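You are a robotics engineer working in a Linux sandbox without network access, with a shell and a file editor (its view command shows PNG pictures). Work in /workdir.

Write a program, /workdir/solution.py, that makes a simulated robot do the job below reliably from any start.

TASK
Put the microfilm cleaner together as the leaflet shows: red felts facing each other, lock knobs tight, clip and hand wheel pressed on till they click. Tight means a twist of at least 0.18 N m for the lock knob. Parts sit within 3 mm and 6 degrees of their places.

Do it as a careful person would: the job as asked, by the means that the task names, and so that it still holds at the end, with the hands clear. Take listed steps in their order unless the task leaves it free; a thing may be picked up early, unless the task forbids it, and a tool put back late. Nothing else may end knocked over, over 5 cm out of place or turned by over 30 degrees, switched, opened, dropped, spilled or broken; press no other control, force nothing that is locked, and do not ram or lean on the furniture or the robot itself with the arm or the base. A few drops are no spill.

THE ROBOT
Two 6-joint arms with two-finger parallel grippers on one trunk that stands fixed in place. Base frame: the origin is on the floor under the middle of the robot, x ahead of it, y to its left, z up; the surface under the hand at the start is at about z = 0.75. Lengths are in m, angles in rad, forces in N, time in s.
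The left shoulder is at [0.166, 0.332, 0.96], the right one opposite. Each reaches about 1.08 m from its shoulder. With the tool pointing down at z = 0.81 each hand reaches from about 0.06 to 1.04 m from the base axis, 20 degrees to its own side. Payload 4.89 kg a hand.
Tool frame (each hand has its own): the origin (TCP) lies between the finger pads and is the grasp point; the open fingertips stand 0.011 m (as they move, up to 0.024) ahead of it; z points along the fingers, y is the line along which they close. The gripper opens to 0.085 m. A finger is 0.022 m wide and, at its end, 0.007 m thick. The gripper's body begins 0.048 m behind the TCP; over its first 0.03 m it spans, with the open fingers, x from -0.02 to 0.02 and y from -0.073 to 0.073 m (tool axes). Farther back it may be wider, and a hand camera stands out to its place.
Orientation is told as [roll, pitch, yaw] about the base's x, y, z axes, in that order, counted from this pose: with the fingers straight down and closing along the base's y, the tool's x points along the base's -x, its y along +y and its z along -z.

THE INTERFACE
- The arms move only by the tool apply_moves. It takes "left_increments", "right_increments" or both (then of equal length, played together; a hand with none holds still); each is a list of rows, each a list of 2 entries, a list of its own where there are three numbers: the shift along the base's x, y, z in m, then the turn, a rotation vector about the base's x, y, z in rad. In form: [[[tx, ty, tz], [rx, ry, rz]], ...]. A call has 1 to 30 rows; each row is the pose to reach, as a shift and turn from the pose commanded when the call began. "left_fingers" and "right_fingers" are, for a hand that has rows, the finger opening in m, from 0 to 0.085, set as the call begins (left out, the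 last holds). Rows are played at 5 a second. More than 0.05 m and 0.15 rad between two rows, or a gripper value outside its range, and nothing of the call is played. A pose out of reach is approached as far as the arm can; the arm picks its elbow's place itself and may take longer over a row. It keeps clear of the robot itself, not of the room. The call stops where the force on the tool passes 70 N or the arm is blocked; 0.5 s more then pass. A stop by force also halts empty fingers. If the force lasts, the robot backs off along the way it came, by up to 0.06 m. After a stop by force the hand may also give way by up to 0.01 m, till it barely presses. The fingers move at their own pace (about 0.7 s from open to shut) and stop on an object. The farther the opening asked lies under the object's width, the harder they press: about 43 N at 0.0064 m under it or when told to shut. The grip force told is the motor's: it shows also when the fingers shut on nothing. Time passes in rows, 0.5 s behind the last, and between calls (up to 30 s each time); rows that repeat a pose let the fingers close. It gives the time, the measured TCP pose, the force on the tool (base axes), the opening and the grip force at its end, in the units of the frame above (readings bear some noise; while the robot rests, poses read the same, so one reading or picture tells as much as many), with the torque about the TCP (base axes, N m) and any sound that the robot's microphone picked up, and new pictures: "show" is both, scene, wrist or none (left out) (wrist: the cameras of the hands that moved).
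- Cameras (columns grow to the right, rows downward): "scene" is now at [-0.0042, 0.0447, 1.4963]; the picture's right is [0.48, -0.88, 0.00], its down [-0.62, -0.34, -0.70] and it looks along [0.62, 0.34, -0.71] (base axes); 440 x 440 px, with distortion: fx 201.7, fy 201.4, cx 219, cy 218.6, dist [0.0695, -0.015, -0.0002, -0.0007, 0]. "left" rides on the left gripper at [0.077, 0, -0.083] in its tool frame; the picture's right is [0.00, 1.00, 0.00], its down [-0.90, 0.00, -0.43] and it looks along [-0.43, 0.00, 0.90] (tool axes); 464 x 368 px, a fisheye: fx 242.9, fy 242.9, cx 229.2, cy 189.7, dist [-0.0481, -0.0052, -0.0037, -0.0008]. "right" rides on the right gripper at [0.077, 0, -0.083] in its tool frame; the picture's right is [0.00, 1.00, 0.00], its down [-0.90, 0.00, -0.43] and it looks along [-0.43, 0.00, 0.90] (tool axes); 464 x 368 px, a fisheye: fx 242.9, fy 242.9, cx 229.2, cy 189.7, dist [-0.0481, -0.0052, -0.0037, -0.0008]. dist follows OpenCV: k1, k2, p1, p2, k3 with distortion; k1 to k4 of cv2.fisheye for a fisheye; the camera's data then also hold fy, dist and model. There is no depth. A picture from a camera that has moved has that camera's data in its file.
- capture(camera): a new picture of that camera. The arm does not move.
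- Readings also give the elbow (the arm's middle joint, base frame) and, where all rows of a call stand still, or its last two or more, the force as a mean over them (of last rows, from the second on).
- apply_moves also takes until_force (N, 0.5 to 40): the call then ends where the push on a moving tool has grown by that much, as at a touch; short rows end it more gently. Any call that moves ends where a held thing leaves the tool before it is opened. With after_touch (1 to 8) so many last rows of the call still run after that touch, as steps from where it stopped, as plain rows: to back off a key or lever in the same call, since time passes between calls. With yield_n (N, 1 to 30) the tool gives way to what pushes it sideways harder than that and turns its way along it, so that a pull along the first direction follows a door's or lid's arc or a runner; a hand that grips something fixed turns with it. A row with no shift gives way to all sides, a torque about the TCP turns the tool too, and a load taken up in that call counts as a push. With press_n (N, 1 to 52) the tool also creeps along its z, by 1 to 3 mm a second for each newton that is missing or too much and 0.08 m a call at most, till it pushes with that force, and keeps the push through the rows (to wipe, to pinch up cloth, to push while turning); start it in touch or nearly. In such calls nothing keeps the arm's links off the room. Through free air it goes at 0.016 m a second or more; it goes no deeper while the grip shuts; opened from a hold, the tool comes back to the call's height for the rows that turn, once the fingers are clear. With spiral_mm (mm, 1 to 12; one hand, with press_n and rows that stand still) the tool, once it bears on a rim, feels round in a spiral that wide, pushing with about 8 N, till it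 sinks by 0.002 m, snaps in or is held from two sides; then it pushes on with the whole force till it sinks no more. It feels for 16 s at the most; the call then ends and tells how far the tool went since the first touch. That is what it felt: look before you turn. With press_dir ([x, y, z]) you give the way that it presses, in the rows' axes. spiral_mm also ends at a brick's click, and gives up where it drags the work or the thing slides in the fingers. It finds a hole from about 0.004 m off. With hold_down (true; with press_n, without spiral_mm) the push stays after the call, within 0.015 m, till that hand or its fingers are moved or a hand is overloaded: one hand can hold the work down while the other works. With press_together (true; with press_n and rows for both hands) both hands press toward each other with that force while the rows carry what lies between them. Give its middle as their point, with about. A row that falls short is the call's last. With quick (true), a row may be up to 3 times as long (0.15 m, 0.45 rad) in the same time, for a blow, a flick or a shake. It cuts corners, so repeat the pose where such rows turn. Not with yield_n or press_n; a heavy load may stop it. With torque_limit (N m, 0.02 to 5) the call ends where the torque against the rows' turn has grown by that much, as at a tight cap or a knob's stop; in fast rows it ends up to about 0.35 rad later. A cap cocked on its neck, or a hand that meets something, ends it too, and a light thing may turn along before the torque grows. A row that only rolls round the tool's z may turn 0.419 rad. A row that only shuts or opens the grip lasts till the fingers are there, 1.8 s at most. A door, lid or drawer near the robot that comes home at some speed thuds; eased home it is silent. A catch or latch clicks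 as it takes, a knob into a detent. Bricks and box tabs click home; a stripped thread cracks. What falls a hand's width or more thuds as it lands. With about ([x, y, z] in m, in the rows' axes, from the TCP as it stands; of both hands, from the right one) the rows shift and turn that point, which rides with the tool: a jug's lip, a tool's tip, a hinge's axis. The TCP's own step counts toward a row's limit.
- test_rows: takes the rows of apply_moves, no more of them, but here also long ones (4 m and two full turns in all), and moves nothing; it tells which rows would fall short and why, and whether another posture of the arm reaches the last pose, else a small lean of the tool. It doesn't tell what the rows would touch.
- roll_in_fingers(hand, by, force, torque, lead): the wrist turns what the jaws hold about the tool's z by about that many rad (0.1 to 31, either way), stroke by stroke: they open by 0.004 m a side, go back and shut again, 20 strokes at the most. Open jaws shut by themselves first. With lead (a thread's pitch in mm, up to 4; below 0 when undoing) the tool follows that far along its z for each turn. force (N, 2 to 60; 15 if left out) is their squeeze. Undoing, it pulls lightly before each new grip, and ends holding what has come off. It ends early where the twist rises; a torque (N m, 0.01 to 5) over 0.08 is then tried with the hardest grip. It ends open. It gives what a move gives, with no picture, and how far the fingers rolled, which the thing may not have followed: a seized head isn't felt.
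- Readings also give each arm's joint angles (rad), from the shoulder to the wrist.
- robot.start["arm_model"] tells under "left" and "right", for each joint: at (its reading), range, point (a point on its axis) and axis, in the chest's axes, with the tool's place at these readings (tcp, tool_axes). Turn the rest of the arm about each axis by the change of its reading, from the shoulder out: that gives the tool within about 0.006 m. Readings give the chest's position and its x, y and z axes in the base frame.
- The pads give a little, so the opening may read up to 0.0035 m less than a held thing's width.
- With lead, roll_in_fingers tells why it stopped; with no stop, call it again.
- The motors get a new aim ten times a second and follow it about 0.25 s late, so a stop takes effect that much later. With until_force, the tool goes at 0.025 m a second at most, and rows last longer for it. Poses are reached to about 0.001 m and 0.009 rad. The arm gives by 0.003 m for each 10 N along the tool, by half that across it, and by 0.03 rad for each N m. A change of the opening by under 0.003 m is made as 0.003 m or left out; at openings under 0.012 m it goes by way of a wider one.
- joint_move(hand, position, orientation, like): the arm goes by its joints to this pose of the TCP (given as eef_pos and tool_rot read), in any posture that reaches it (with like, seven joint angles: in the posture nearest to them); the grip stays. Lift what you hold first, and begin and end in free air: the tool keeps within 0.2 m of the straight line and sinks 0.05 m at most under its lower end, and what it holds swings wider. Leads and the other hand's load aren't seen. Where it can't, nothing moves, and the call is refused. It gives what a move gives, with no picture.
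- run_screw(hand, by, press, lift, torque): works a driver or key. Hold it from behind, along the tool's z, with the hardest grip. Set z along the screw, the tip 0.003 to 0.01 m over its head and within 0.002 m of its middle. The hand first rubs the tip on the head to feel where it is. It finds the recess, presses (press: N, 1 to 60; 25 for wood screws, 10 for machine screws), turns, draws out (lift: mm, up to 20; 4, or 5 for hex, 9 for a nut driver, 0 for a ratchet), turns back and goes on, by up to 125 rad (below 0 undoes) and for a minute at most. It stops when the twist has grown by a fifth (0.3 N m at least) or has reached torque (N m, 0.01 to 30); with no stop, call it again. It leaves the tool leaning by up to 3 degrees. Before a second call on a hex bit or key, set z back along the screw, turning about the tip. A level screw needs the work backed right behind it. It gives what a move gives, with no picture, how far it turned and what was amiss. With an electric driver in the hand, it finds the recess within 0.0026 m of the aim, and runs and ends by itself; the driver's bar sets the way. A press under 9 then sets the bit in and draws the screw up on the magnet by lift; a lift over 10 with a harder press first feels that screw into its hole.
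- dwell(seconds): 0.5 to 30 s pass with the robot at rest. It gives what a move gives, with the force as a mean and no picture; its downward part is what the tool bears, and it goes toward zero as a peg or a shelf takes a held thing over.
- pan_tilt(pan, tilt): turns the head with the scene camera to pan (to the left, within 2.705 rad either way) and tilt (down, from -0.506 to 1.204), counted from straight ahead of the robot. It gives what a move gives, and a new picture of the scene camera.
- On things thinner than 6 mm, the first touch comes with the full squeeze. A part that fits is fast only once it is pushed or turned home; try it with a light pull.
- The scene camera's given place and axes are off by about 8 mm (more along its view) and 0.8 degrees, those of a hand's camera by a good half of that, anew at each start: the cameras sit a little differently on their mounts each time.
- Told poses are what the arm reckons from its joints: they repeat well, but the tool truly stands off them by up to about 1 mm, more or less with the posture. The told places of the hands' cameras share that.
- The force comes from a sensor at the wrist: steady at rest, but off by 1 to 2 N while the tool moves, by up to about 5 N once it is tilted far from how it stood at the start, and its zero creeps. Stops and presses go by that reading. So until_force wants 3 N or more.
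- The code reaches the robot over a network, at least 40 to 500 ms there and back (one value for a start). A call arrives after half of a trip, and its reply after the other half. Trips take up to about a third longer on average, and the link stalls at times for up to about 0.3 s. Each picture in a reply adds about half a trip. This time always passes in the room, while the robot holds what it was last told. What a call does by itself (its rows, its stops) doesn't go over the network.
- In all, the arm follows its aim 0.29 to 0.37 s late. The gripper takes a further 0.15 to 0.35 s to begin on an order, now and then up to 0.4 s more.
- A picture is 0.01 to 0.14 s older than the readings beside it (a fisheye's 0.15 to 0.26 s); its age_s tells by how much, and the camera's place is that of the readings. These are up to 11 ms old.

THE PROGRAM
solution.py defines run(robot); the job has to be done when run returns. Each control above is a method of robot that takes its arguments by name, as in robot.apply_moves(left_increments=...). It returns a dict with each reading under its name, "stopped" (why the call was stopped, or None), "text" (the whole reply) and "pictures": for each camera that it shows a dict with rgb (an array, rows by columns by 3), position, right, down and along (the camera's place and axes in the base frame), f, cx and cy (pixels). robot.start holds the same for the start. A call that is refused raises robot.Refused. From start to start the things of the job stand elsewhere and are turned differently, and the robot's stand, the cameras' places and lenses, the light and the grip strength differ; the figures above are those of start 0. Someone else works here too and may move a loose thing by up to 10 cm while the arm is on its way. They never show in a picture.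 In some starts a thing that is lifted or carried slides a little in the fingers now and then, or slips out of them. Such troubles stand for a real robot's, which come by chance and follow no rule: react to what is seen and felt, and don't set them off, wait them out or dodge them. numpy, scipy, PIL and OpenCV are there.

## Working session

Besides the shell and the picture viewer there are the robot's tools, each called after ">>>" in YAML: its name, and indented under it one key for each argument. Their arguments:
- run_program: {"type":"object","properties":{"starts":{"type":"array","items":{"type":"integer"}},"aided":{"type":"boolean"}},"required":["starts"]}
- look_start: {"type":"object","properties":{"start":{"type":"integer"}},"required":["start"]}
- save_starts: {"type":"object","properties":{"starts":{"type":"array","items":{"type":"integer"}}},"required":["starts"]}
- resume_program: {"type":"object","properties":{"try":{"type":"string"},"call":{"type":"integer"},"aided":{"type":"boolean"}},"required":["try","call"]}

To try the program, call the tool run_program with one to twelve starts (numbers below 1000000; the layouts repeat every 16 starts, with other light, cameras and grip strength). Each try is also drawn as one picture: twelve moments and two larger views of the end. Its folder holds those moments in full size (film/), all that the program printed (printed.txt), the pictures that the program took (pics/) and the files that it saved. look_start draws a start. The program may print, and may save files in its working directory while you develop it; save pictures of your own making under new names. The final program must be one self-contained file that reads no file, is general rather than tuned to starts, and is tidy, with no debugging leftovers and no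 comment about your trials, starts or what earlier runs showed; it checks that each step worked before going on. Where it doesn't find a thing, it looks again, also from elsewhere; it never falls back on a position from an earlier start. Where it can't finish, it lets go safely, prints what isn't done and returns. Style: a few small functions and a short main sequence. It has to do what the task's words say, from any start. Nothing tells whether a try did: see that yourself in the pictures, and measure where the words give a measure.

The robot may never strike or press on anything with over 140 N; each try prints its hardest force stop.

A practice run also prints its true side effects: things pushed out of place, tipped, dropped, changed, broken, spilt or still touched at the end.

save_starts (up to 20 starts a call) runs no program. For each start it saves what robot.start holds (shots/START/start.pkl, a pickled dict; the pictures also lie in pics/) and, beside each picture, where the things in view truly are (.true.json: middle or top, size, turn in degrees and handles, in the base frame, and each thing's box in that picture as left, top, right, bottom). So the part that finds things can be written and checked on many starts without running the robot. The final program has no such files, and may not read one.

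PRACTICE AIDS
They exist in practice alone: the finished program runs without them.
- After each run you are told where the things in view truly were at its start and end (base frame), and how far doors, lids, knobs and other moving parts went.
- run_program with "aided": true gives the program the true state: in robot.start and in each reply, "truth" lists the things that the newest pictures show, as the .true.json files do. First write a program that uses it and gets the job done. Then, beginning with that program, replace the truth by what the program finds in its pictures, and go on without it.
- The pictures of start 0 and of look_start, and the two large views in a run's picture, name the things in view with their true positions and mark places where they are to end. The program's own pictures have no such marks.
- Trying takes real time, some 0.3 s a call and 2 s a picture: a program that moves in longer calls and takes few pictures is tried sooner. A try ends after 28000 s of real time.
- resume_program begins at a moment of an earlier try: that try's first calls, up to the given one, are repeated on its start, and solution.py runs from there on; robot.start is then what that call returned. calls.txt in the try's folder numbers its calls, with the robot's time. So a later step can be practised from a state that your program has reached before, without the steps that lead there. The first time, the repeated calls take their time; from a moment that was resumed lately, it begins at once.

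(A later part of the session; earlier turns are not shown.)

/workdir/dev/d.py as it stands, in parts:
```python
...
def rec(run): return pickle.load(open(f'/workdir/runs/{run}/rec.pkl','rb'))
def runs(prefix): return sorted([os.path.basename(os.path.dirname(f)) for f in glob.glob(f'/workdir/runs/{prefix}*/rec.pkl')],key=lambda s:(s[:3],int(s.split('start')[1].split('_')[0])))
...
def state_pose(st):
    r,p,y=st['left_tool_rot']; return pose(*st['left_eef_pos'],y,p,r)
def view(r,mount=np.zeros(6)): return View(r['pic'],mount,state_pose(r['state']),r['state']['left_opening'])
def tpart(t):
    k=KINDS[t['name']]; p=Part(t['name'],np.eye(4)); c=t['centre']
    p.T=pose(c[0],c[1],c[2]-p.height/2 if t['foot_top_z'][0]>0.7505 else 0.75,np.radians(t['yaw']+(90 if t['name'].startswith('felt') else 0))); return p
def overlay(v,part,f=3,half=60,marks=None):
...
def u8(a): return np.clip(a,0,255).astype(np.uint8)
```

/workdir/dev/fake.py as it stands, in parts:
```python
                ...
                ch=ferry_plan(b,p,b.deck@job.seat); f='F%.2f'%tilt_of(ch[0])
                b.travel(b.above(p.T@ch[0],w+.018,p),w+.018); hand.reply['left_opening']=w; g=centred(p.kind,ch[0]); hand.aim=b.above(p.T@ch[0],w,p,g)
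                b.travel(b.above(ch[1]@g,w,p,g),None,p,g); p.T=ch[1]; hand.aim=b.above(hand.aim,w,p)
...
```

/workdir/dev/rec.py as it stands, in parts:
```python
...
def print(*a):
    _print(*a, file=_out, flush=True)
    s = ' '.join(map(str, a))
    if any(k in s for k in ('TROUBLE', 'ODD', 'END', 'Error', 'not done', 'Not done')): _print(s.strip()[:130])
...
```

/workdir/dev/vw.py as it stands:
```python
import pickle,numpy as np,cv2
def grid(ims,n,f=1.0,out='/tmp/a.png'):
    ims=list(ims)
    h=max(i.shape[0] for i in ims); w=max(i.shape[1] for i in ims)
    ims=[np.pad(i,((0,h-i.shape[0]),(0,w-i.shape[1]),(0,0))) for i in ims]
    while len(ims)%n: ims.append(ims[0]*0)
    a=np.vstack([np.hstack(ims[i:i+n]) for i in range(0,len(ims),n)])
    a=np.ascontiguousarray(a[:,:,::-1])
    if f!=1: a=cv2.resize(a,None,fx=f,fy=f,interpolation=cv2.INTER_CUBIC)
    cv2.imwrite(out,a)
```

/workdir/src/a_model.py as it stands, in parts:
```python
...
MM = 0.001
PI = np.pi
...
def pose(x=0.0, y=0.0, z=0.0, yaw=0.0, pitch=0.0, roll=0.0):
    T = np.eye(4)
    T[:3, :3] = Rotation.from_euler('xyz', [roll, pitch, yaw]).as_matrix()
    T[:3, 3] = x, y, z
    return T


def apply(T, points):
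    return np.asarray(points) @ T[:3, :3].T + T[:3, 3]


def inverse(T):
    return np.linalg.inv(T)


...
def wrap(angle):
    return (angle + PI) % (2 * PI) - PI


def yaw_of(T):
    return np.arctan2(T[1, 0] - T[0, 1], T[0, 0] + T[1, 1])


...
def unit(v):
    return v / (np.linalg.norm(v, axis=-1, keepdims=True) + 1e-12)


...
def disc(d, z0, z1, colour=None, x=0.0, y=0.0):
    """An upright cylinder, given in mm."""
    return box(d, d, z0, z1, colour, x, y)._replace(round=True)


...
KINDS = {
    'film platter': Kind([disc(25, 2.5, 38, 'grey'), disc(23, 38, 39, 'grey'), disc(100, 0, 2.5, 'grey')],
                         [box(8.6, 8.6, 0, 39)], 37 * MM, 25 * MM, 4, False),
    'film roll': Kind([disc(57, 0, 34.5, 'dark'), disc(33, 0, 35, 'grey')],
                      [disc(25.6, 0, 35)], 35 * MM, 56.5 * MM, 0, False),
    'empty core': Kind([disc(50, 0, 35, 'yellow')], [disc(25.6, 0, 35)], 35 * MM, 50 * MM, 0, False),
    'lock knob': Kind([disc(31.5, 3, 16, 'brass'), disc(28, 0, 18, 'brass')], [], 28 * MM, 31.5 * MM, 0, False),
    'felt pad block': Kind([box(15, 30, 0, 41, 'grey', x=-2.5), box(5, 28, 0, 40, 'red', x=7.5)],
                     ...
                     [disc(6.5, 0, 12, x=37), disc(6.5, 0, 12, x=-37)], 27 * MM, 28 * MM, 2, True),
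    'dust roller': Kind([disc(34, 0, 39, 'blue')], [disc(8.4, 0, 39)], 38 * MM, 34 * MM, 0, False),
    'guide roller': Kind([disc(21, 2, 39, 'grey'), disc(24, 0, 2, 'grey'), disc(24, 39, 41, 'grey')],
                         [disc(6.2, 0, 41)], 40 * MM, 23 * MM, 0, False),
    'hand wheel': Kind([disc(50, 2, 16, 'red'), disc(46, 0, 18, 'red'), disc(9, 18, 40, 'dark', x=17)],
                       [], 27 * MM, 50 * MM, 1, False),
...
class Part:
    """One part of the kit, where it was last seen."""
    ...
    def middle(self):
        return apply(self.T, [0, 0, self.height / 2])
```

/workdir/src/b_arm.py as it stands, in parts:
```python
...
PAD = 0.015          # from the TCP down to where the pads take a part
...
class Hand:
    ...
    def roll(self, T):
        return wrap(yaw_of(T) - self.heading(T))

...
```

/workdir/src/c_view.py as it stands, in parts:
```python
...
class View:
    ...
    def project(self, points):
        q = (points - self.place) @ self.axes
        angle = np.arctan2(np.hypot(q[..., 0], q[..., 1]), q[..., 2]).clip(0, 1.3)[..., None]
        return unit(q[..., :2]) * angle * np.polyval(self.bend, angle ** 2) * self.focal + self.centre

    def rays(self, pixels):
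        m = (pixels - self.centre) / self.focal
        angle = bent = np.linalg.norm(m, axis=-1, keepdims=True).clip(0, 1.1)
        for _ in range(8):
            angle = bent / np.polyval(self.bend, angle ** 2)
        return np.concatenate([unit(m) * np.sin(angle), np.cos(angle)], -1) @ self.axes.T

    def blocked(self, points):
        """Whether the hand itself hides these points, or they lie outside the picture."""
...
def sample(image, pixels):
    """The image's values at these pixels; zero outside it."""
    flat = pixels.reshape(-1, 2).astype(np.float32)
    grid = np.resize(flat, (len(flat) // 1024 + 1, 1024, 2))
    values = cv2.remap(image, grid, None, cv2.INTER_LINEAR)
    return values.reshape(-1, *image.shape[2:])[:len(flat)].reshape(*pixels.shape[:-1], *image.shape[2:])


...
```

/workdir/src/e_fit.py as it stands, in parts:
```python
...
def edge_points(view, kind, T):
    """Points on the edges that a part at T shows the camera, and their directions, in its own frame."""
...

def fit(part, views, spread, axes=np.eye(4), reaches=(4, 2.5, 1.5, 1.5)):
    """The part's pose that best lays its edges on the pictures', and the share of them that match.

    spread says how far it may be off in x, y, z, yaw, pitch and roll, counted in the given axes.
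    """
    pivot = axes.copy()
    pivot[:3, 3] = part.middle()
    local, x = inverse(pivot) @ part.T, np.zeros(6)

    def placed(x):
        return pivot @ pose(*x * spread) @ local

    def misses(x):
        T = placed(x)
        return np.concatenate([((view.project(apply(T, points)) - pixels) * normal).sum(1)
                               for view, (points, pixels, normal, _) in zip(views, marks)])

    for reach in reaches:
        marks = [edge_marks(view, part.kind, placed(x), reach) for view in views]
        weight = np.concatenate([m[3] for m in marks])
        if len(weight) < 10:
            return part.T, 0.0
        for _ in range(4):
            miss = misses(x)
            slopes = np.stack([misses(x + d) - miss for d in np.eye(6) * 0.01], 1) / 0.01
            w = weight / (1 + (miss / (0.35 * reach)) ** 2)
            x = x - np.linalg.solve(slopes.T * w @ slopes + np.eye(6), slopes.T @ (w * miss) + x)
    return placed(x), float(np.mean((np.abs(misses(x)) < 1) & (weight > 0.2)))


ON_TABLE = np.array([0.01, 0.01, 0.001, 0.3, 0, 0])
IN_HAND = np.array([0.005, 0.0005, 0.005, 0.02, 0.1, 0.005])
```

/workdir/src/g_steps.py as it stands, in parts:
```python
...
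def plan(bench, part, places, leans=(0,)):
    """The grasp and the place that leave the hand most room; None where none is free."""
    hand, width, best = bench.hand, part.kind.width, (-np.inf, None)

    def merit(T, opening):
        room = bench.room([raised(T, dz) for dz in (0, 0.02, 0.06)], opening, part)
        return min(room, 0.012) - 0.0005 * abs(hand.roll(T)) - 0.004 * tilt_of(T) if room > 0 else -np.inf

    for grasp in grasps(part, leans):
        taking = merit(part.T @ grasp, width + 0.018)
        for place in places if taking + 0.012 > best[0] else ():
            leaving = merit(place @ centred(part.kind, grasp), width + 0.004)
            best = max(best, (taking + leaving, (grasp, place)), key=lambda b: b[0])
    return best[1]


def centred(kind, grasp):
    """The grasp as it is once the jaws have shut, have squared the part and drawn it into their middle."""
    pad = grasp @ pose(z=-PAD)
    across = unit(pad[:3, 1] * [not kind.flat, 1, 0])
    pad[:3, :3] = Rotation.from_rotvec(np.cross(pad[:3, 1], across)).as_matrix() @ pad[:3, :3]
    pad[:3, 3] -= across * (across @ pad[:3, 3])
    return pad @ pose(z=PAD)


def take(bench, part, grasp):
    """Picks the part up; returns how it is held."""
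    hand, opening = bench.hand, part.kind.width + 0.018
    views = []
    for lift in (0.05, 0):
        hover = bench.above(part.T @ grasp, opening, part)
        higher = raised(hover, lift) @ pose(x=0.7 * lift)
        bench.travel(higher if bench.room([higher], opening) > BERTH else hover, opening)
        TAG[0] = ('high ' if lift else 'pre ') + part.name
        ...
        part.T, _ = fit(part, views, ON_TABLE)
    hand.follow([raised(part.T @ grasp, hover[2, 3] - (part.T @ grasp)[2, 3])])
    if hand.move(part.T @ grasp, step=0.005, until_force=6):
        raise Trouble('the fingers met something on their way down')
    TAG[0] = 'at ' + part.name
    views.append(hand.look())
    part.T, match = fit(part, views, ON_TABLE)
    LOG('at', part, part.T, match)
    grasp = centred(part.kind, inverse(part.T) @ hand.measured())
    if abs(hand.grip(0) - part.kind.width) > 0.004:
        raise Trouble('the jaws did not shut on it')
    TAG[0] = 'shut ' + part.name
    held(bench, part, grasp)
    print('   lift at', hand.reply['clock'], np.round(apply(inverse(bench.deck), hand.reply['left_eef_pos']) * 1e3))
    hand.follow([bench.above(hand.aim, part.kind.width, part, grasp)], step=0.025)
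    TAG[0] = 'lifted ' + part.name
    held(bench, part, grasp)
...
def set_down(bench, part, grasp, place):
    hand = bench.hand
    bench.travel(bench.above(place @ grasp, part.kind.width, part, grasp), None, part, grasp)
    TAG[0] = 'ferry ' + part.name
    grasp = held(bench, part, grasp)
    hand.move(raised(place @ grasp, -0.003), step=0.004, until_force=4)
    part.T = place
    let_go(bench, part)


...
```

View /tmp/a.png

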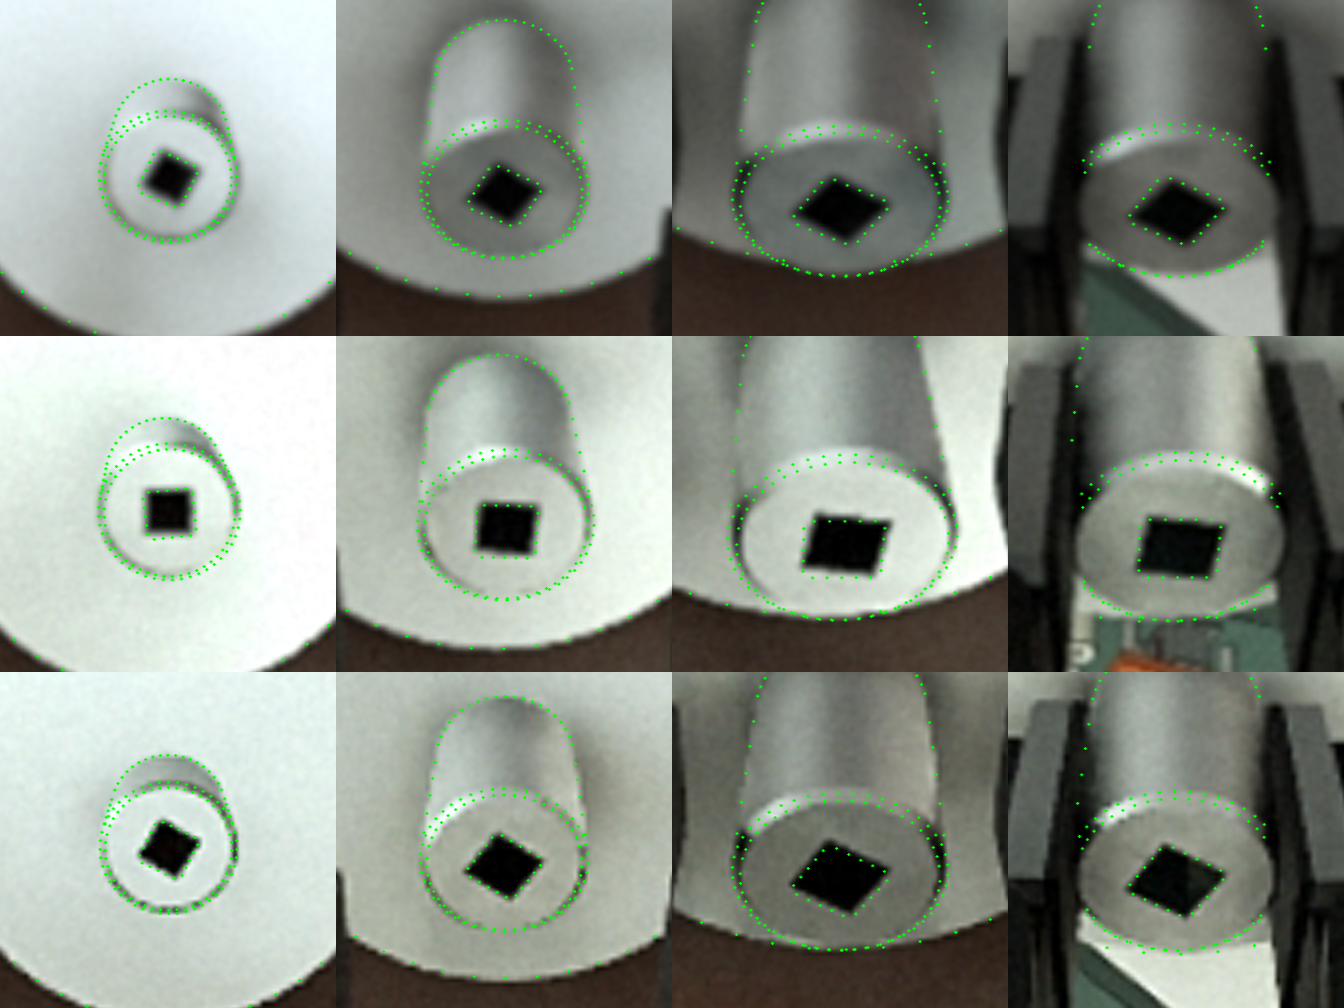

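```bash
cd /workdir && cat > dev/m2.py <<'E'
from d import *
ims=[]
for name,half in (('lock knob',60),('hand wheel',80),('guide roller',60),('felt pad block',70)):
  for s,tag in (('59','pre'),('59','at'),('58','above'),('53','near')):
    R=rec('012_start'+s); m=R['extra']['mount']
    r=[r for r in R['rec'] if r['tag']==tag+' '+name and 'fit' in r][0]
    v=view(r,m); p=Part(name,r['prior']); c=v.project(apply(p.T,[0,0,p.height*0.5])); f=170/half
    M=np.array([[f,0,f*(half-c[0])],[0,f,f*(half-c[1])]])
    ims.append(cv2.warpAffine(u8(255*(v.rgb/255)**0.8),M,(340,340),flags=cv2.INTER_CUBIC))
grid(ims,4)
E
python3 dev/m2.py
```

```text
(no output)
```

View /tmp/a.png

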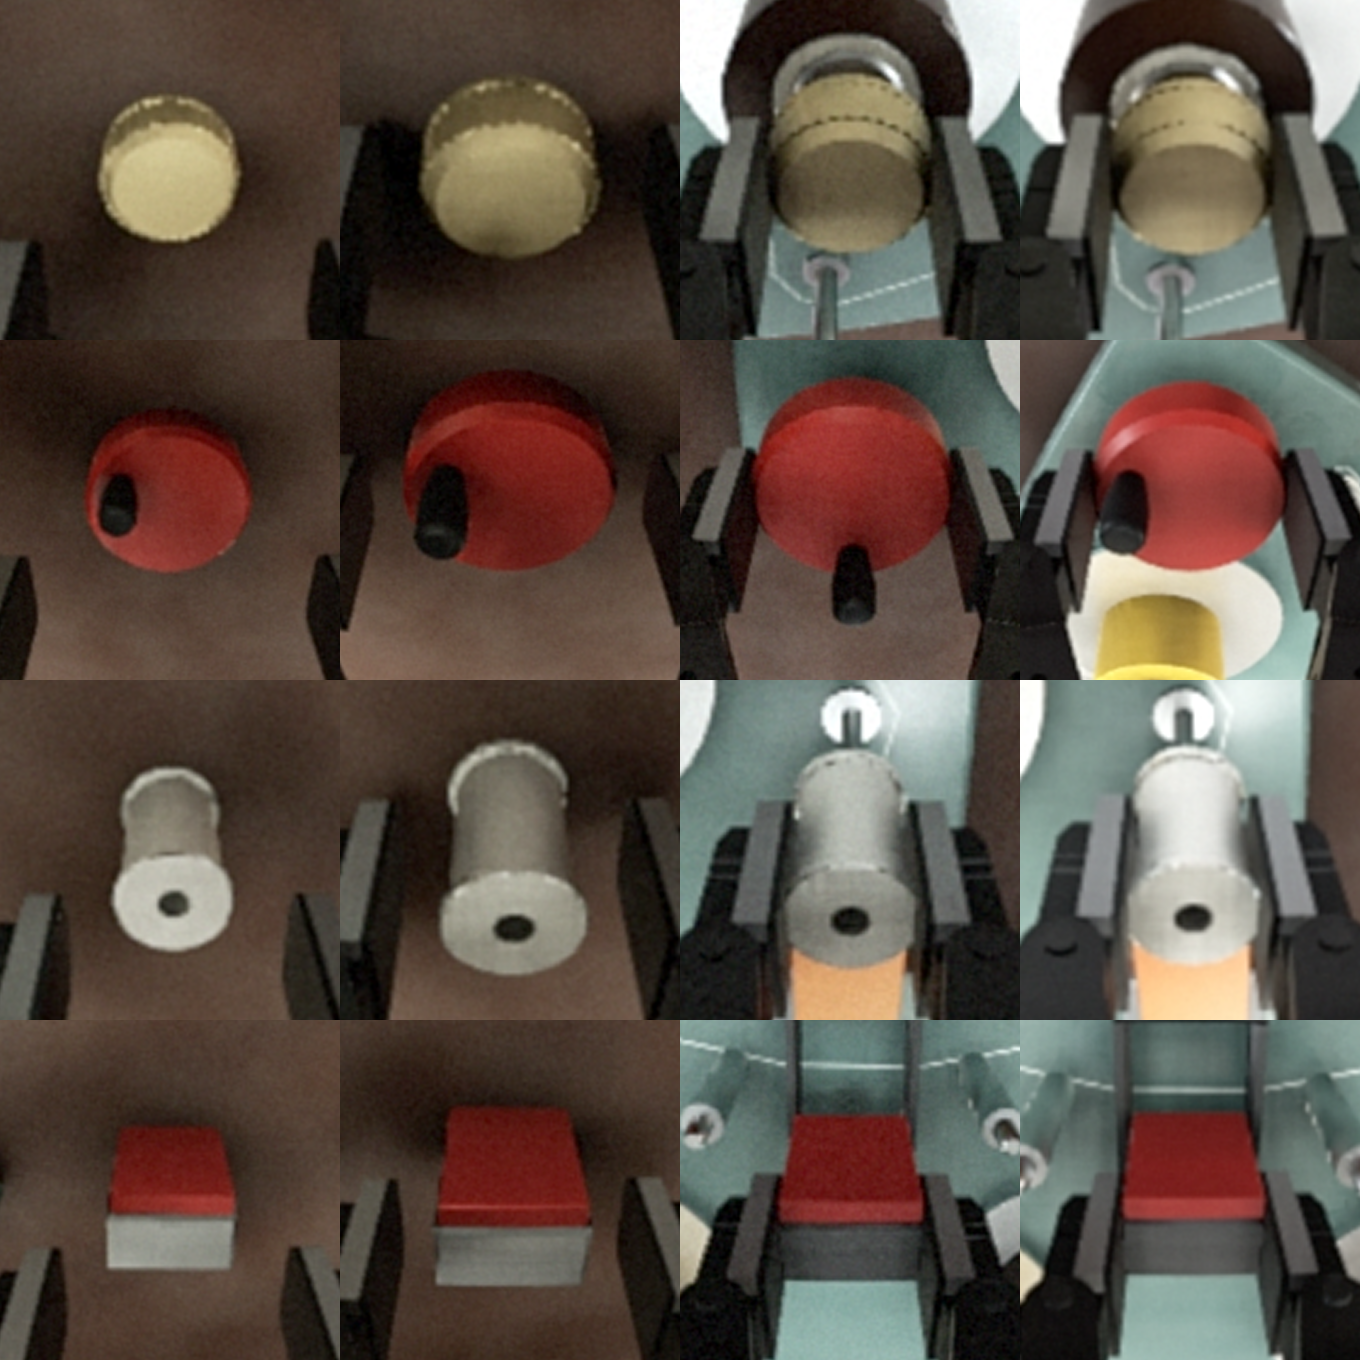

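```bash
cd /workdir && cat > dev/m3.py <<'E'
from d import *
RS=[rec(r) for r in runs('011')+runs('012')]
ims=[]
for name,(r0,r1),(z0,z1) in (('film platter',(8,16),(33,43)),('film platter',(46,54),(-3,7)),('lock knob',(10,18),(11,21)),('lock knob',(10,18),(-3,7)),('hand wheel',(20,28),(11,21)),('hand wheel',(20,28),(-3,7)),('guide roller',(7,15),(35,45)),('guide roller',(7,15),(-3,7)),('film roll',(24,32),(29,39)),('film roll',(11,19),(29,39)),('empty core',(20,28),(29,39)),('dust roller',(12,20),(33,43))):
    rr=np.arange(r0,r1+.01,.2)*MM; zz=np.arange(z1,z0-.01,-.2)*MM; a=np.linspace(0,2*PI,40,endpoint=False)
    acc=0;n=0
    for R in RS:
        m=R['extra']['mount']; rl=[r for r in R['rec'] if r.get('name')==name and r['tag'].split()[0] in('high','pre','at')]
        for i,r in enumerate(rl):
            if r['tag'].split()[0]!='at': continue
            ts=[t for t in r['truth'] if t['name']==name]; t=min(ts,key=lambda t:np.linalg.norm(r['fit'][:2,3]-t['centre'][:2]))
            xy=(r['fit'][:2,3]+t['centre'][:2])/2
            for q in rl[i-2:i+1]:
                v=view(q,m); 
                P=np.stack(np.broadcast_arrays(xy[0]+rr[None,:,None]*np.cos(a),xy[1]+rr[None,:,None]*np.sin(a),0.75+zz[:,None,None]),-1)
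                pix=v.project(P); tg=unit(np.roll(pix,1,2)-np.roll(pix,-1,2)); nm=tg[...,::-1]*[1,-1]
                im=cv2.GaussianBlur(np.sqrt(v.rgb+10),(0,0),0.5)
                g=np.linalg.norm(sample(im,pix+nm*.5)-sample(im,pix-nm*.5),axis=-1).clip(0,1.5)
                acc=acc+g.mean(-1);n+=1
    acc/=n; i,j=np.unravel_index(acc.argmax(),acc.shape); print(name,n,'d',round(2*rr[j]/MM,1),'z',round(zz[i]/MM,1),acc.max().round(2))
    im=cv2.applyColorMap(u8((acc-acc.min())/(acc.max()-acc.min())*255),cv2.COLORMAP_TURBO)[...,::-1]; im=cv2.resize(im,None,fx=7,fy=7,interpolation=cv2.INTER_CUBIC)
    for r in range(r0,r1+1): 
        x=int((r-r0)*35+3); cv2.line(im,(x,0),(x,400),(90,90,90)); cv2.putText(im,str(2*r),(x,352),0,.4,(255,255,255))
    for z in range(z0,z1+1):
        y=int((z1-z)*35+3); cv2.line(im,(0,y),(400,y),(90,90,90)); cv2.putText(im,str(z),(0,y+10),0,.4,(255,255,255))
    cv2.putText(im,name,(100,15),0,.5,(255,255,255)); ims.append(im)
grid(ims,4)
E
python3 dev/m3.py
```

```text
film platter 84 d 22.4 z 39.2 0.95
film platter 84 d 100.4 z 3.4 1.37
lock knob 54 d 31.6 z 15.8 1.27
lock knob 54 d 33.2 z 3.2 0.94
hand wheel 30 d 50.4 z 16.8 1.06
hand wheel 30 d 51.2 z 3.4 0.7
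guide roller 18 d 24.0 z 41.4 1.37
guide roller 18 d 24.8 z 1.8 1.08
film roll 30 d 56.8 z 34.4 0.89
film roll 30 d 32.8 z 35.2 1.47
empty core 33 d 50.0 z 34.8 1.37
dust roller 21 d 34.0 z 39.2 1.31
```

View /tmp/a.png

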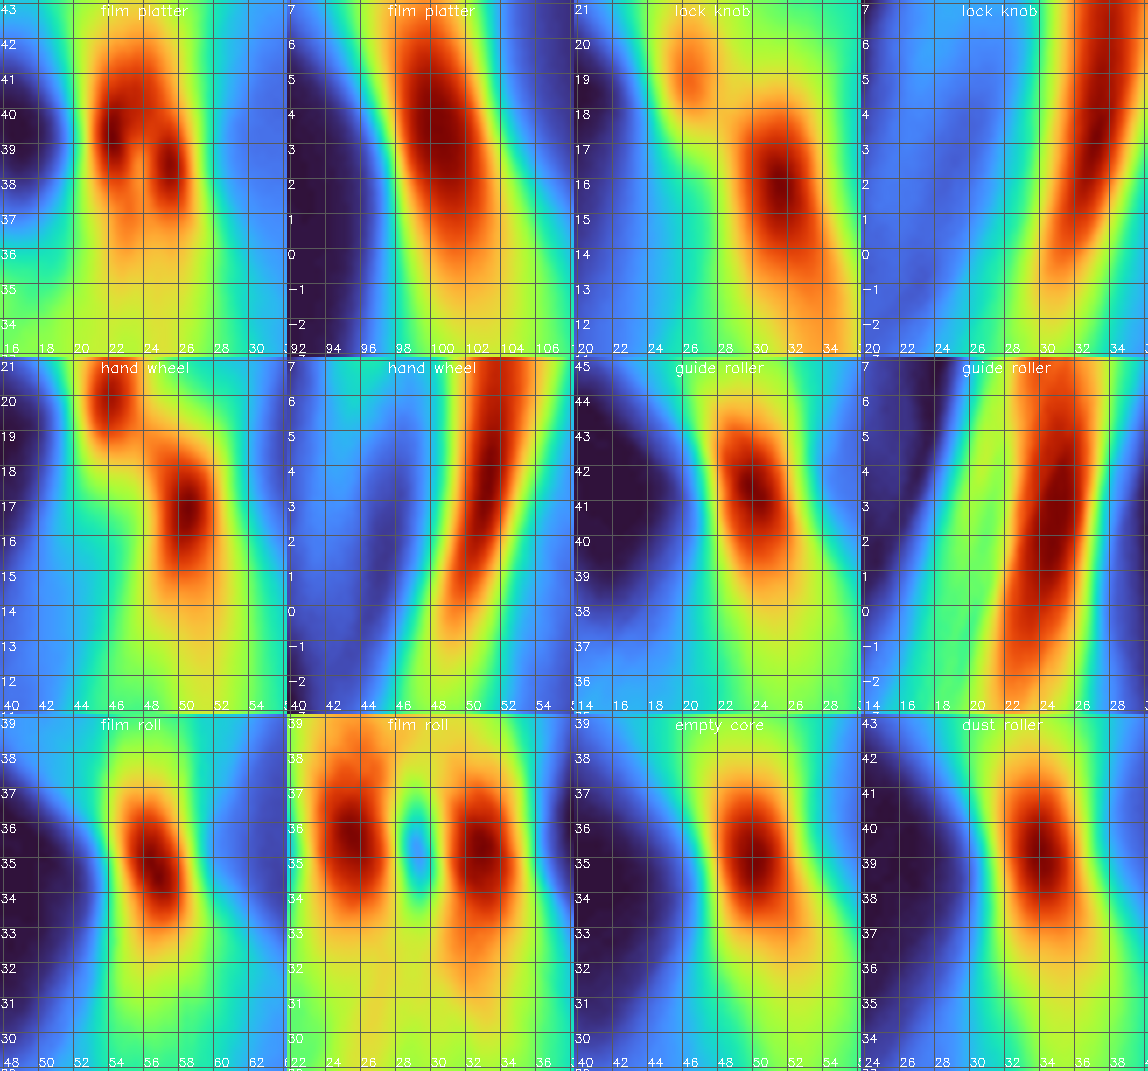

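```bash
cd /workdir && python3 - <<'E'
s=open('src/a_model.py').read()
s=s.replace("[disc(25, 2.5, 38, 'grey'), disc(23, 38, 39, 'grey'), disc(100, 0, 2.5, 'grey')]","[disc(25.2, 3, 38, 'grey'), disc(22.4, 38, 39, 'grey'), disc(100.2, 0, 3, 'grey')]")
s=s.replace("[disc(31.5, 3, 16, 'brass'), disc(28, 0, 18, 'brass')]","[disc(31.5, 1.3, 15.7, 'brass'), disc(26.4, 0, 18.6, 'brass')]")
s=s.replace("[disc(21, 2, 39, 'grey'), disc(24, 0, 2, 'grey'), disc(24, 39, 41, 'grey')]","[disc(21, 1.5, 39.5, 'grey'), disc(24.2, 0, 1.5, 'grey'), disc(24.2, 39.5, 41, 'grey')]")
s=s.replace("[disc(50, 2, 16, 'red'), disc(46, 0, 18, 'red'), disc(9, 18, 40, 'dark', x=17)]","[disc(50.2, 1.5, 16.7, 'red'), disc(44, 0, 19.8, 'red'), disc(10, 20, 40, 'dark', x=17)]")
open('src/a_model.py','w').write(s)
s=open('src/e_fit.py').read()
old=s[s.index("        for _ in range(4):"):s.index("    return placed(x), float")]
s=s.replace(old,'''        miss, change = misses(x), np.zeros(6)
        slopes = np.stack([misses(x + d) - miss for d in np.eye(6) * 0.01], 1) / 0.01
        for _ in range(4):
            w = weight / (1 + ((miss + slopes @ change) / (0.35 * reach)) ** 2)
            change = -np.linalg.solve(slopes.T * w @ slopes + np.eye(6), slopes.T @ (w * miss) + x)
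        x = x + change
''').replace("reaches=(4, 2.5, 1.5, 1.5)","reaches=(4, 4, 2.5, 2.5, 1.5, 1.5)")
open('src/e_fit.py','w').write(s)
E
cat > dev/m4.py <<'E'
from d import *
# true motion in the hand between looks
for run in runs('011')+runs('012'):
    R=rec(run); last=None
    for r in R['rec']:
        if 'fit' not in r: continue
        tag=r['tag'].split()[0]
        if tag not in('shut','lifted','above','near','ferry'): last=None; continue
        H=state_pose(r['state']); p=Part(r['name'],r['prior']); ts=[t for t in r['truth'] if t['name']==r['name']]
        if not ts: continue
        t=min(ts,key=lambda t:np.linalg.norm(p.middle()-t['centre'])); c=apply(inverse(H),t['centre'])*1e3; y=np.degrees(wrap(np.radians(t['yaw'])-yaw_of(H)))
        if last and (np.linalg.norm(c-last[0])>1.8 or abs(t['tilt']-last[2])>1 or (abs((y-last[1]+180)%360-180)>2.5)): print(run,r['tag'],'d',(c-last[0]).round(1),'yaw',round((y-last[1]+180)%360-180,1),'tilt',last[2],t['tilt'],'w',r['state']['left_opening'],r['state']['left_grip_force'])
        last=c,y,t['tilt']
E
python3 dev/m4.py; grep -h -B3 'left the tool' runs/012_start48/log.txt | cut -c1-120
```

```text
011_start32 above film roll d [-0.4  0.2 -0.9] yaw -4.4 tilt 0 0 w 0.0564 35.0
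011_start35 above empty core d [0.  0.2 0.6] yaw 5.4 tilt 0 0 w 0.0497 39.3
012_start48 above film platter d [ 0.2  0.1 -0.5] yaw 3.7 tilt 0 1 w 0.0248 43.6
012_start48 above lock knob d [ 0.5 -1.7 -0.4] yaw 0.3 tilt 0 0 w 0.0316 43.5
012_start48 ferry hand wheel d [-0.4  0.5 -0.2] yaw -3.5 tilt 0 1 w 0.0497 43.0
012_start49 above film platter d [-0.2  0.5 -1.6] yaw 4.8 tilt 0 0 w 0.0248 45.0
012_start50 above film platter d [ 0.  -1.3 -3.4] yaw -1.5 tilt 0 0 w 0.025 45.1
012_start51 ferry felt pad block d [0.2 0.  0.7] yaw -2.8 tilt 0 16 w 0.0326 41.6
012_start51 near felt pad block d [-3.9  0.2  9.3] yaw -0.1 tilt 0 37 w 0.03 41.8
012_start53 ferry felt pad block d [0.4 1.  0. ] yaw 0.1 tilt 1 7 w 0.0311 45.8
012_start55 above lock knob d [ 0.3 -1.2  0.4] yaw 4.0 tilt 0 0 w 0.0312 45.8
012_start55 above felt pad block d [ 0.8  1.  -4.5] yaw 0.7 tilt 0 2 w 0.0299 46.1
012_start58 near felt pad block d [-3.5  0.  10.5] yaw 0.1 tilt 0 38 w 0.0299 45.1
012_start58 above pad clip d [0.4 0.2 0. ] yaw -0.3 tilt 0 5 w 0.0281 44.8
012_start59 above lock knob d [1.2 1.8 0.2] yaw -0.1 tilt 0 0 w 0.0315 42.3
012_start59 above lock knob d [1.6 1.2 0.2] yaw 0.3 tilt 0 0 w 0.0312 42.1
   at      m 0.76 fit-prior [0. 0. 0.] pitch -0.0 w 0.0428 | true-prior [ 0.3  0.4 -1.1] tilt 0 dyaw 0.5
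   shut    m 0.80 fit-prior [-0.1 -0.3 -0.4] pitch -0.5 w 0.0248 | true-prior [ 0.3  0.3 -0.3] tilt 0 dyaw 0.5
   lift at 78.7 [  90. -307.    8.]
   TROUBLE film platter  row 4  left the tool 80.3 [  90. -307.   58.]
--
   shut    m 0.90 fit-prior [ 1.2  0.  -1.2] pitch 1.5 w 0.03 | true-prior [ 1.  -0.5 -0.5] tilt 0 dyaw -0.5
   lift at 446.8 [   3. -412.   17.]
   lifted  m 0.80 fit-prior [ 0.1  0.1 -0.3] pitch 1.0 w 0.03 | true-prior [ 0.2 -0.6 -1.4] tilt 0 dyaw -0.6
   TROUBLE felt pad block  row 4  left the tool 450.4 [ -11. -332.   67.]
```

```bash
cd /workdir && python3 - <<'E'
s=open('src/g_steps.py').read()
old=s[s.index('def centred'):s.index('def take')]
s=s.replace(old,'''def centred(kind, grasp):
    """The grasp as it is once the jaws have drawn the part into their middle."""
    across = unit(grasp[:3, 1] * [1, 1, 0])
    return pose(*-across * (across @ apply(grasp, [0, 0, -PAD]))) @ grasp


''')
s=s.replace("place @ centred(part.kind, grasp)","place @ grasp").replace("def centred(kind, grasp)","def centred(grasp)").replace("centred(part.kind, inverse","centred(inverse")
open('src/g_steps.py','w').write(s)
s=open('dev/fake.py').read().replace("centred(p.kind,ch[0])","ch[0]"); open('dev/fake.py','w').write(s)
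s=open('src/e_fit.py').read().replace("IN_HAND = np.array([0.005, 0.0005, 0.005, 0.02, 0.1, 0.005])","IN_HAND = np.array([0.002, 0.0005, 0.004, 0.1, 0.1, 0.005])"); open('src/e_fit.py','w').write(s)
E
cat > dev/m5.py <<'E'
from d import *
from multiprocessing import Pool
names=sys.argv[1].split(',') if sys.argv[1:] else list(KINDS)
def err(p,T,r):
    H=state_pose(r['state']); mid=apply(T,[0,0,p.height/2]); ts=[t for t in r['truth'] if t['name']==p.name]
    if not ts: return None
    t=min(ts,key=lambda t:np.linalg.norm(mid-t['centre']))
    if t['tilt']>0: return None
    n=p.kind.symmetry; dy=np.degrees(wrap((yaw_of(T)-yaw_of(tpart(t).T))*n)/n) if n else 0
    return np.r_[H[:3,:3].T@(mid-t['centre'])*1e3+[0,0,0],np.degrees(H[:3,0]@T[:3,2]-H[2,0]),dy]
def work(run):
    R=rec(run); m=R['extra']['mount']; out=[]; rl=[r for r in R['rec'] if 'fit' in r]; g=None
    for i,r in enumerate(rl):
        if r['name'] not in names: continue
        tag=r['tag'].split()[0]; v=view(r,m)
        if tag=='at':
            p=Part(r['name'],r['prior'].copy()); p.T[2,3]=0.75; T,mt=fit(p,[view(q,m) for q in rl[i-2:i+1]],ON_TABLE)
            out.append((p.name,'table',err(p,T,r),mt)); g=centred(inverse(T)@v.hand); G=T
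        elif tag=='shut' and g is not None:
            p=Part(r['name'],v.hand@inverse(g)); T,mt=fit(p,[v],IN_HAND,v.hand); out.append((p.name,'shut',err(p,T,r),mt)); bias=inverse(T)@p.T
        elif tag in('above',) and g is not None:
            p=Part(r['name'],v.hand@inverse(g)); T,mt=fit(p,[v],IN_HAND,v.hand)
            out+=[(p.name,'prior',err(p,p.T,r),mt),(p.name,'abs',err(p,T,r),mt),(p.name,'diff',err(p,T@bias,r),mt)]
    return out
O=sum(Pool(2).map(work,runs('011')+runs('012')+runs('013')),[])
for n in names:
    for k in ('table','shut','prior','abs','diff'):
        E=np.array([e for a,b,e,_ in O if a==n and b==k and e is not None]); M=[m for a,b,e,m in O if a==n and b==k and e is not None]
        print(f'{n[-8:]:8s} {k:5s} {len(E):2d} mean',E.mean(0).round(1),'sd',E.std(0).round(1),'max',np.abs(E).max(0).round(1),'m',round(min(M),2))
E
time python3 dev/m5.py
```

```text
 platter table 28 mean [ 0.   0.1  1.3 -0.  -0.2] sd [0.6 0.4 0.6 0.  0.5] max [1.7 1.1 2.4 0.  1.3] m 0.67
 platter shut  28 mean [ 0.2  0.1  0.2  0.3 -0.3] sd [0.6 0.5 0.6 0.4 0.6] max [1.8 1.2 1.5 1.2 1.4] m 0.64
 platter prior 24 mean [ 0.1 -0.1  1.3  0.  -0.2] sd [0.6 0.4 0.9 0.1 1.2] max [1.4 0.9 4.2 0.2 4.8] m 0.67
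 platter abs   24 mean [ 0.3 -0.   0.7  0.1 -0.2] sd [0.6 0.6 0.6 0.4 0.7] max [1.3 1.2 1.9 1.5 1.4] m 0.67
 platter diff  24 mean [ 0.2 -0.2  0.8 -0.2 -0. ] sd [0.6 0.5 0.6 0.5 0.9] max [1.  1.  2.1 1.3 1.7] m 0.67
ilm roll table 10 mean [ 0.1 -0.   0.6 -0.   0. ] sd [0.6 0.5 0.5 0.  0. ] max [1.1 0.9 1.9 0.  0. ] m 0.88
ilm roll shut  10 mean [ 0.3  0.2 -0.3 -0.5  0. ] sd [0.4 0.6 0.5 0.2 0. ] max [1.1 1.  0.9 0.8 0. ] m 0.89
ilm roll prior  8 mean [0.3 0.1 0.4 0.  0. ] sd [0.3 0.5 0.6 0.2 0. ] max [0.9 1.1 1.4 0.3 0. ] m 0.89
ilm roll abs    8 mean [ 0.6  0.2  0.1 -0.6  0. ] sd [0.4 0.6 0.5 0.3 0. ] max [1.3 1.3 0.8 1.1 0. ] m 0.89
ilm roll diff   8 mean [ 0.4  0.1  0.3 -0.2  0. ] sd [0.4 0.5 0.4 0.3 0. ] max [1.1 1.2 0.8 0.6 0. ] m 0.89
pty core table 11 mean [ 0.1  0.   0.8 -0.   0. ] sd [0.4 0.5 0.4 0.  0. ] max [0.8 1.1 1.7 0.  0. ] m 0.9
pty core shut  11 mean [ 0.1  0.1 -0.  -0.3  0. ] sd [0.4 0.5 0.8 0.3 0. ] max [0.9 1.  1.8 0.8 0. ] m 0.89
pty core prior  8 mean [-0.  -0.1  0.5 -0.   0. ] sd [0.5 0.4 0.5 0.1 0. ] max [1.  0.6 1.5 0.3 0. ] m 0.88
pty core abs    8 mean [ 0.3  0.1  0.4 -0.8  0. ] sd [0.4 0.5 0.7 0.3 0. ] max [1.2 0.9 2.1 1.3 0. ] m 0.88
pty core diff   8 mean [ 0.2  0.   0.4 -0.6  0. ] sd [0.6 0.5 0.5 0.5 0. ] max [1.7 0.9 1.2 1.5 0. ] m 0.88
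ock knob table 18 mean [-0.4  0.1  0.6 -0.   0. ] sd [0.8 0.6 0.6 0.  0. ] max [2.1 1.2 1.6 0.  0. ] m 0.7
ock knob shut  18 mean [-0.3  0.1  0.5  0.8  0. ] sd [0.7 0.7 0.7 0.6 0. ] max [2.  1.6 1.6 1.9 0. ] m 0.68
ock knob prior 13 mean [-0.5  0.1  0.8  0.   0. ] sd [0.4 0.5 0.6 0.1 0. ] max [0.9 1.  1.7 0.2 0. ] m 0.73
ock knob abs   13 mean [-1.3  0.1  1.5  2.1  0. ] sd [0.4 0.6 0.7 0.3 0. ] max [2.3 1.1 2.7 2.7 0. ] m 0.73
ock knob diff  13 mean [-1.6 -0.1  1.9  1.4  0. ] sd [0.7 0.7 1.  0.5 0. ] max [3.2 1.5 4.2 2.5 0. ] m 0.73
ad block table 21 mean [-0.2  0.   1.   0.   0.1] sd [0.5 0.4 0.5 0.  0.5] max [1.  0.9 2.1 0.  1. ] m 0.62
ad block shut  20 mean [ 0.  -0.   0.3 -0.6  0. ] sd [0.8 0.3 0.9 1.4 0.6] max [2.1 0.6 1.7 2.7 1.3] m 0.65
ad block prior 11 mean [-0.  -0.   0.8 -0.1  0.1] sd [0.5 0.4 0.4 0.1 0.6] max [1.1 0.6 1.5 0.3 1.3] m 0.74
ad block abs   11 mean [ 0.1  0.   0.3 -0.5  0.2] sd [0.6 0.5 0.8 1.3 0.6] max [1.5 0.8 1.7 2.6 1.5] m 0.74
ad block diff  11 mean [-0.1 -0.   0.3 -0.   0.1] sd [0.8 0.5 1.2 1.4 1. ] max [2.1 0.8 2.7 3.3 2.6] m 0.74
pad clip table  7 mean [ 0.1  0.   0.8  0.  -0. ] sd [0.6 0.2 0.4 0.  0.3] max [1.2 0.5 1.4 0.  0.5] m 0.9
pad clip shut   7 mean [ 0.2  0.   1.  -0.6 -0.1] sd [0.6 0.3 0.7 0.5 0.3] max [1.3 0.7 2.2 1.5 0.6] m 0.98
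pad clip prior  5 mean [-0.5 -0.   0.8  0.1  0. ] sd [0.4 0.3 0.3 0.1 0.1] max [0.9 0.5 1.1 0.3 0.2] m 0.9
pad clip abs    5 mean [-0.4  0.1  0.9  0.1 -0.1] sd [0.4 0.3 0.4 0.2 0.1] max [0.9 0.5 1.6 0.4 0.3] m 0.9
pad clip diff   5 mean [-0.6 -0.1  0.8  0.7 -0.1] sd [0.5 0.4 0.2 0.4 0.2] max [1.  0.6 1.  1.3 0.3] m 0.9
t roller table  7 mean [ 0.2  0.2  0.7 -0.   0. ] sd [0.4 0.7 0.5 0.  0. ] max [0.8 1.6 1.6 0.  0. ] m 0.92
t roller shut   7 mean [ 0.3  0.1 -0.2 -0.6  0. ] sd [0.5 0.5 1.2 0.8 0. ] max [1.4 0.9 1.7 1.7 0. ] m 0.92
t roller prior  6 mean [ 0.3 -0.4  0.5  0.1  0. ] sd [0.4 0.4 0.6 0.2 0. ] max [0.7 1.1 1.8 0.4 0. ] m 0.89
t roller abs    6 mean [ 0.8 -0.2  0.1 -0.4  0. ] sd [0.4 0.5 1.4 0.7 0. ] max [1.4 1.1 2.7 1.2 0. ] m 0.89
t roller diff   6 mean [ 0.6 -0.3  0.1  0.1  0. ] sd [0.6 0.6 0.9 0.3 0. ] max [1.2 1.2 1.8 0.8 0. ] m 0.89
e roller table  6 mean [ 0.3 -0.   0.9  0.   0. ] sd [0.6 0.3 0.6 0.  0. ] max [1.  0.6 1.8 0.  0. ] m 0.71
e roller shut   6 mean [ 1.4  0.3 -1.5  1.7  0. ] sd [1.3 0.7 0.4 1.1 0. ] max [3.1 1.1 2.  3.5 0. ] m 0.61
e roller prior  6 mean [ 0.  -0.3  0.6  0.1  0. ] sd [0.3 0.4 0.6 0.3 0. ] max [0.6 0.7 1.6 0.4 0. ] m 0.6
e roller abs    6 mean [ 1.6 -0.2 -1.2  1.5  0. ] sd [0.6 0.5 0.6 0.3 0. ] max [2.5 0.7 2.  2.1 0. ] m 0.6
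e roller diff   6 mean [ 0.6 -0.5  0.2 -0.2  0. ] sd [0.9 0.3 0.8 1.2 0. ] max [1.8 0.9 1.4 2.  0. ] m 0.6
nd wheel table 10 mean [-0.8  0.2  1.  -0.   1.5] sd [0.5 0.4 0.3 0.  2.2] max [1.6 0.9 1.5 0.  5. ] m 0.54
nd wheel shut  10 mean [-0.9  0.   0.9 -1.5  1.8] sd [0.6 0.3 0.6 0.5 1.3] max [2.1 0.7 2.2 2.5 4. ] m 0.61
nd wheel prior  6 mean [-0.7  0.   1.2 -0.   1.4] sd [0.6 0.2 0.4 0.1 2.9] max [1.5 0.5 1.7 0.2 5.8] m 0.59
nd wheel abs    6 mean [-0.4  0.4  0.6 -1.5  3.1] sd [0.2 0.4 0.8 0.8 1.7] max [1.  1.  2.  2.8 5.6] m 0.59
nd wheel diff   6 mean [-0.4  0.2  0.9  0.1  3. ] sd [0.4 0.3 0.7 0.5 3.2] max [1.1 0.8 2.1 0.8 7.6] m 0.59
real	0m10.027s
user	0m16.969s
sys	0m2.019s
```

```bash
cd /workdir && cat > dev/m2.py <<'E'
from d import *
ims=[]
for name,half,L in (('hand wheel',70,(('59','at'),('58','above'),('53','near'),('48','at'))),('lock knob',45,(('59','at'),('58','above'),('53','near'),('48','near'))),('guide roller',50,(('59','at'),('58','above'),('53','near'),('48','near')))):
  for s,tag in L:
    R=rec('012_start'+s); m=R['extra']['mount']
    r=[r for r in R['rec'] if r['tag']==tag+' '+name and 'fit' in r][0]
    v=view(r,m); p=Part(name,r['prior']); t=min([t for t in r['truth'] if t['name']==name],key=lambda t:np.linalg.norm(p.middle()-t['centre']))
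    p.T=pose(*(p.T[:2,3]+t['centre'][:2])/2,t['foot_top_z'][0],np.radians(t['yaw']))
    c=v.project(apply(p.T,[0,0,p.height*0.55])); f=170/half
    M=np.array([[f,0,f*(half-c[0])],[0,f,f*(half-c[1])]])
    im=cv2.warpAffine(u8(255*(v.rgb/255)**0.7),M,(340,340),flags=cv2.INTER_CUBIC)
    P,_=edge_points(v,p.kind,p.T)
    for q in v.project(apply(p.T,P)): cv2.circle(im,tuple(np.round((M@[*q,1])*16).astype(int)),12,(0,255,0),-1,cv2.LINE_AA,4)
    ims.append(im)
grid(ims,4)
E
python3 dev/m2.py
```

```text
(no output)
```

View /tmp/a.png

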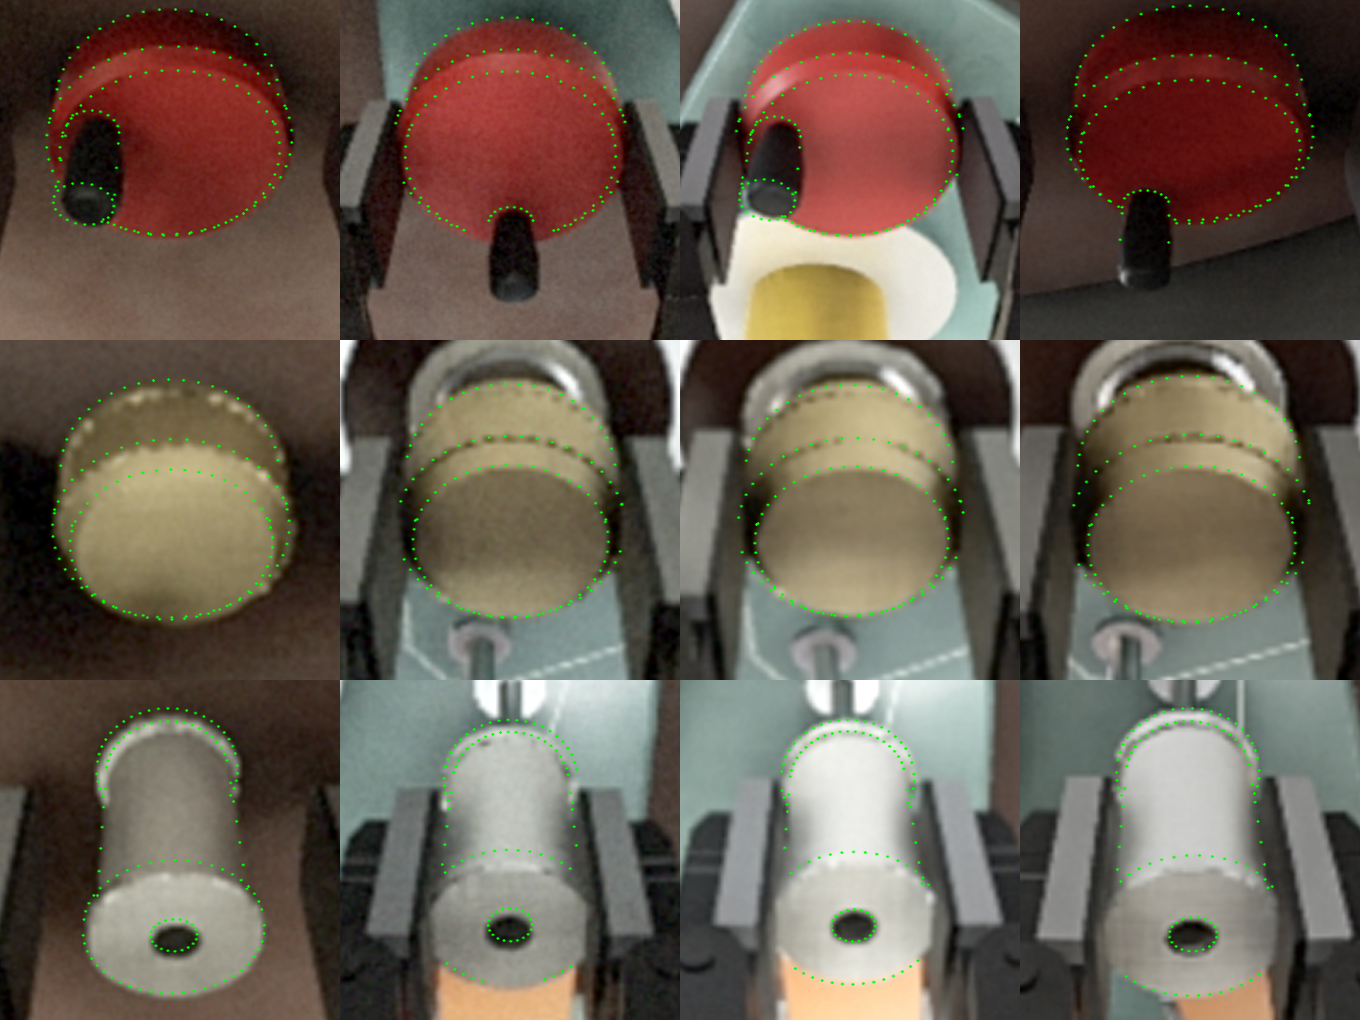

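```bash
cd /workdir && cat > dev/m6.py <<'E'
from d import *
import d as D
RS=[rec(r) for r in runs('011')+runs('012')]
ims=[]
R=RS[-1]; m=R['extra']['mount']
for tag in ('survey','at hand wheel','above hand wheel','above guide roller','above film platter','pre pad clip'):
    r=[r for r in R['rec'] if r['tag']==tag][0]; v=view(r,m)
    px=np.stack(np.meshgrid(np.arange(0,464,2.),np.arange(0,368,2.)),-1).reshape(-1,2)
    b=v.blocked(v.place+v.rays(px)*0.3).reshape(184,232).astype(np.uint8); b=cv2.resize(b,(464,368),interpolation=cv2.INTER_NEAREST)
    im=u8(255*(v.rgb/255)**0.5); im[cv2.morphologyEx(b,cv2.MORPH_GRADIENT,np.ones((2,2)))>0]=(0,255,0); ims.append(im)
grid(ims,3)
E
python3 dev/m6.py
```

```text
(no output)
```

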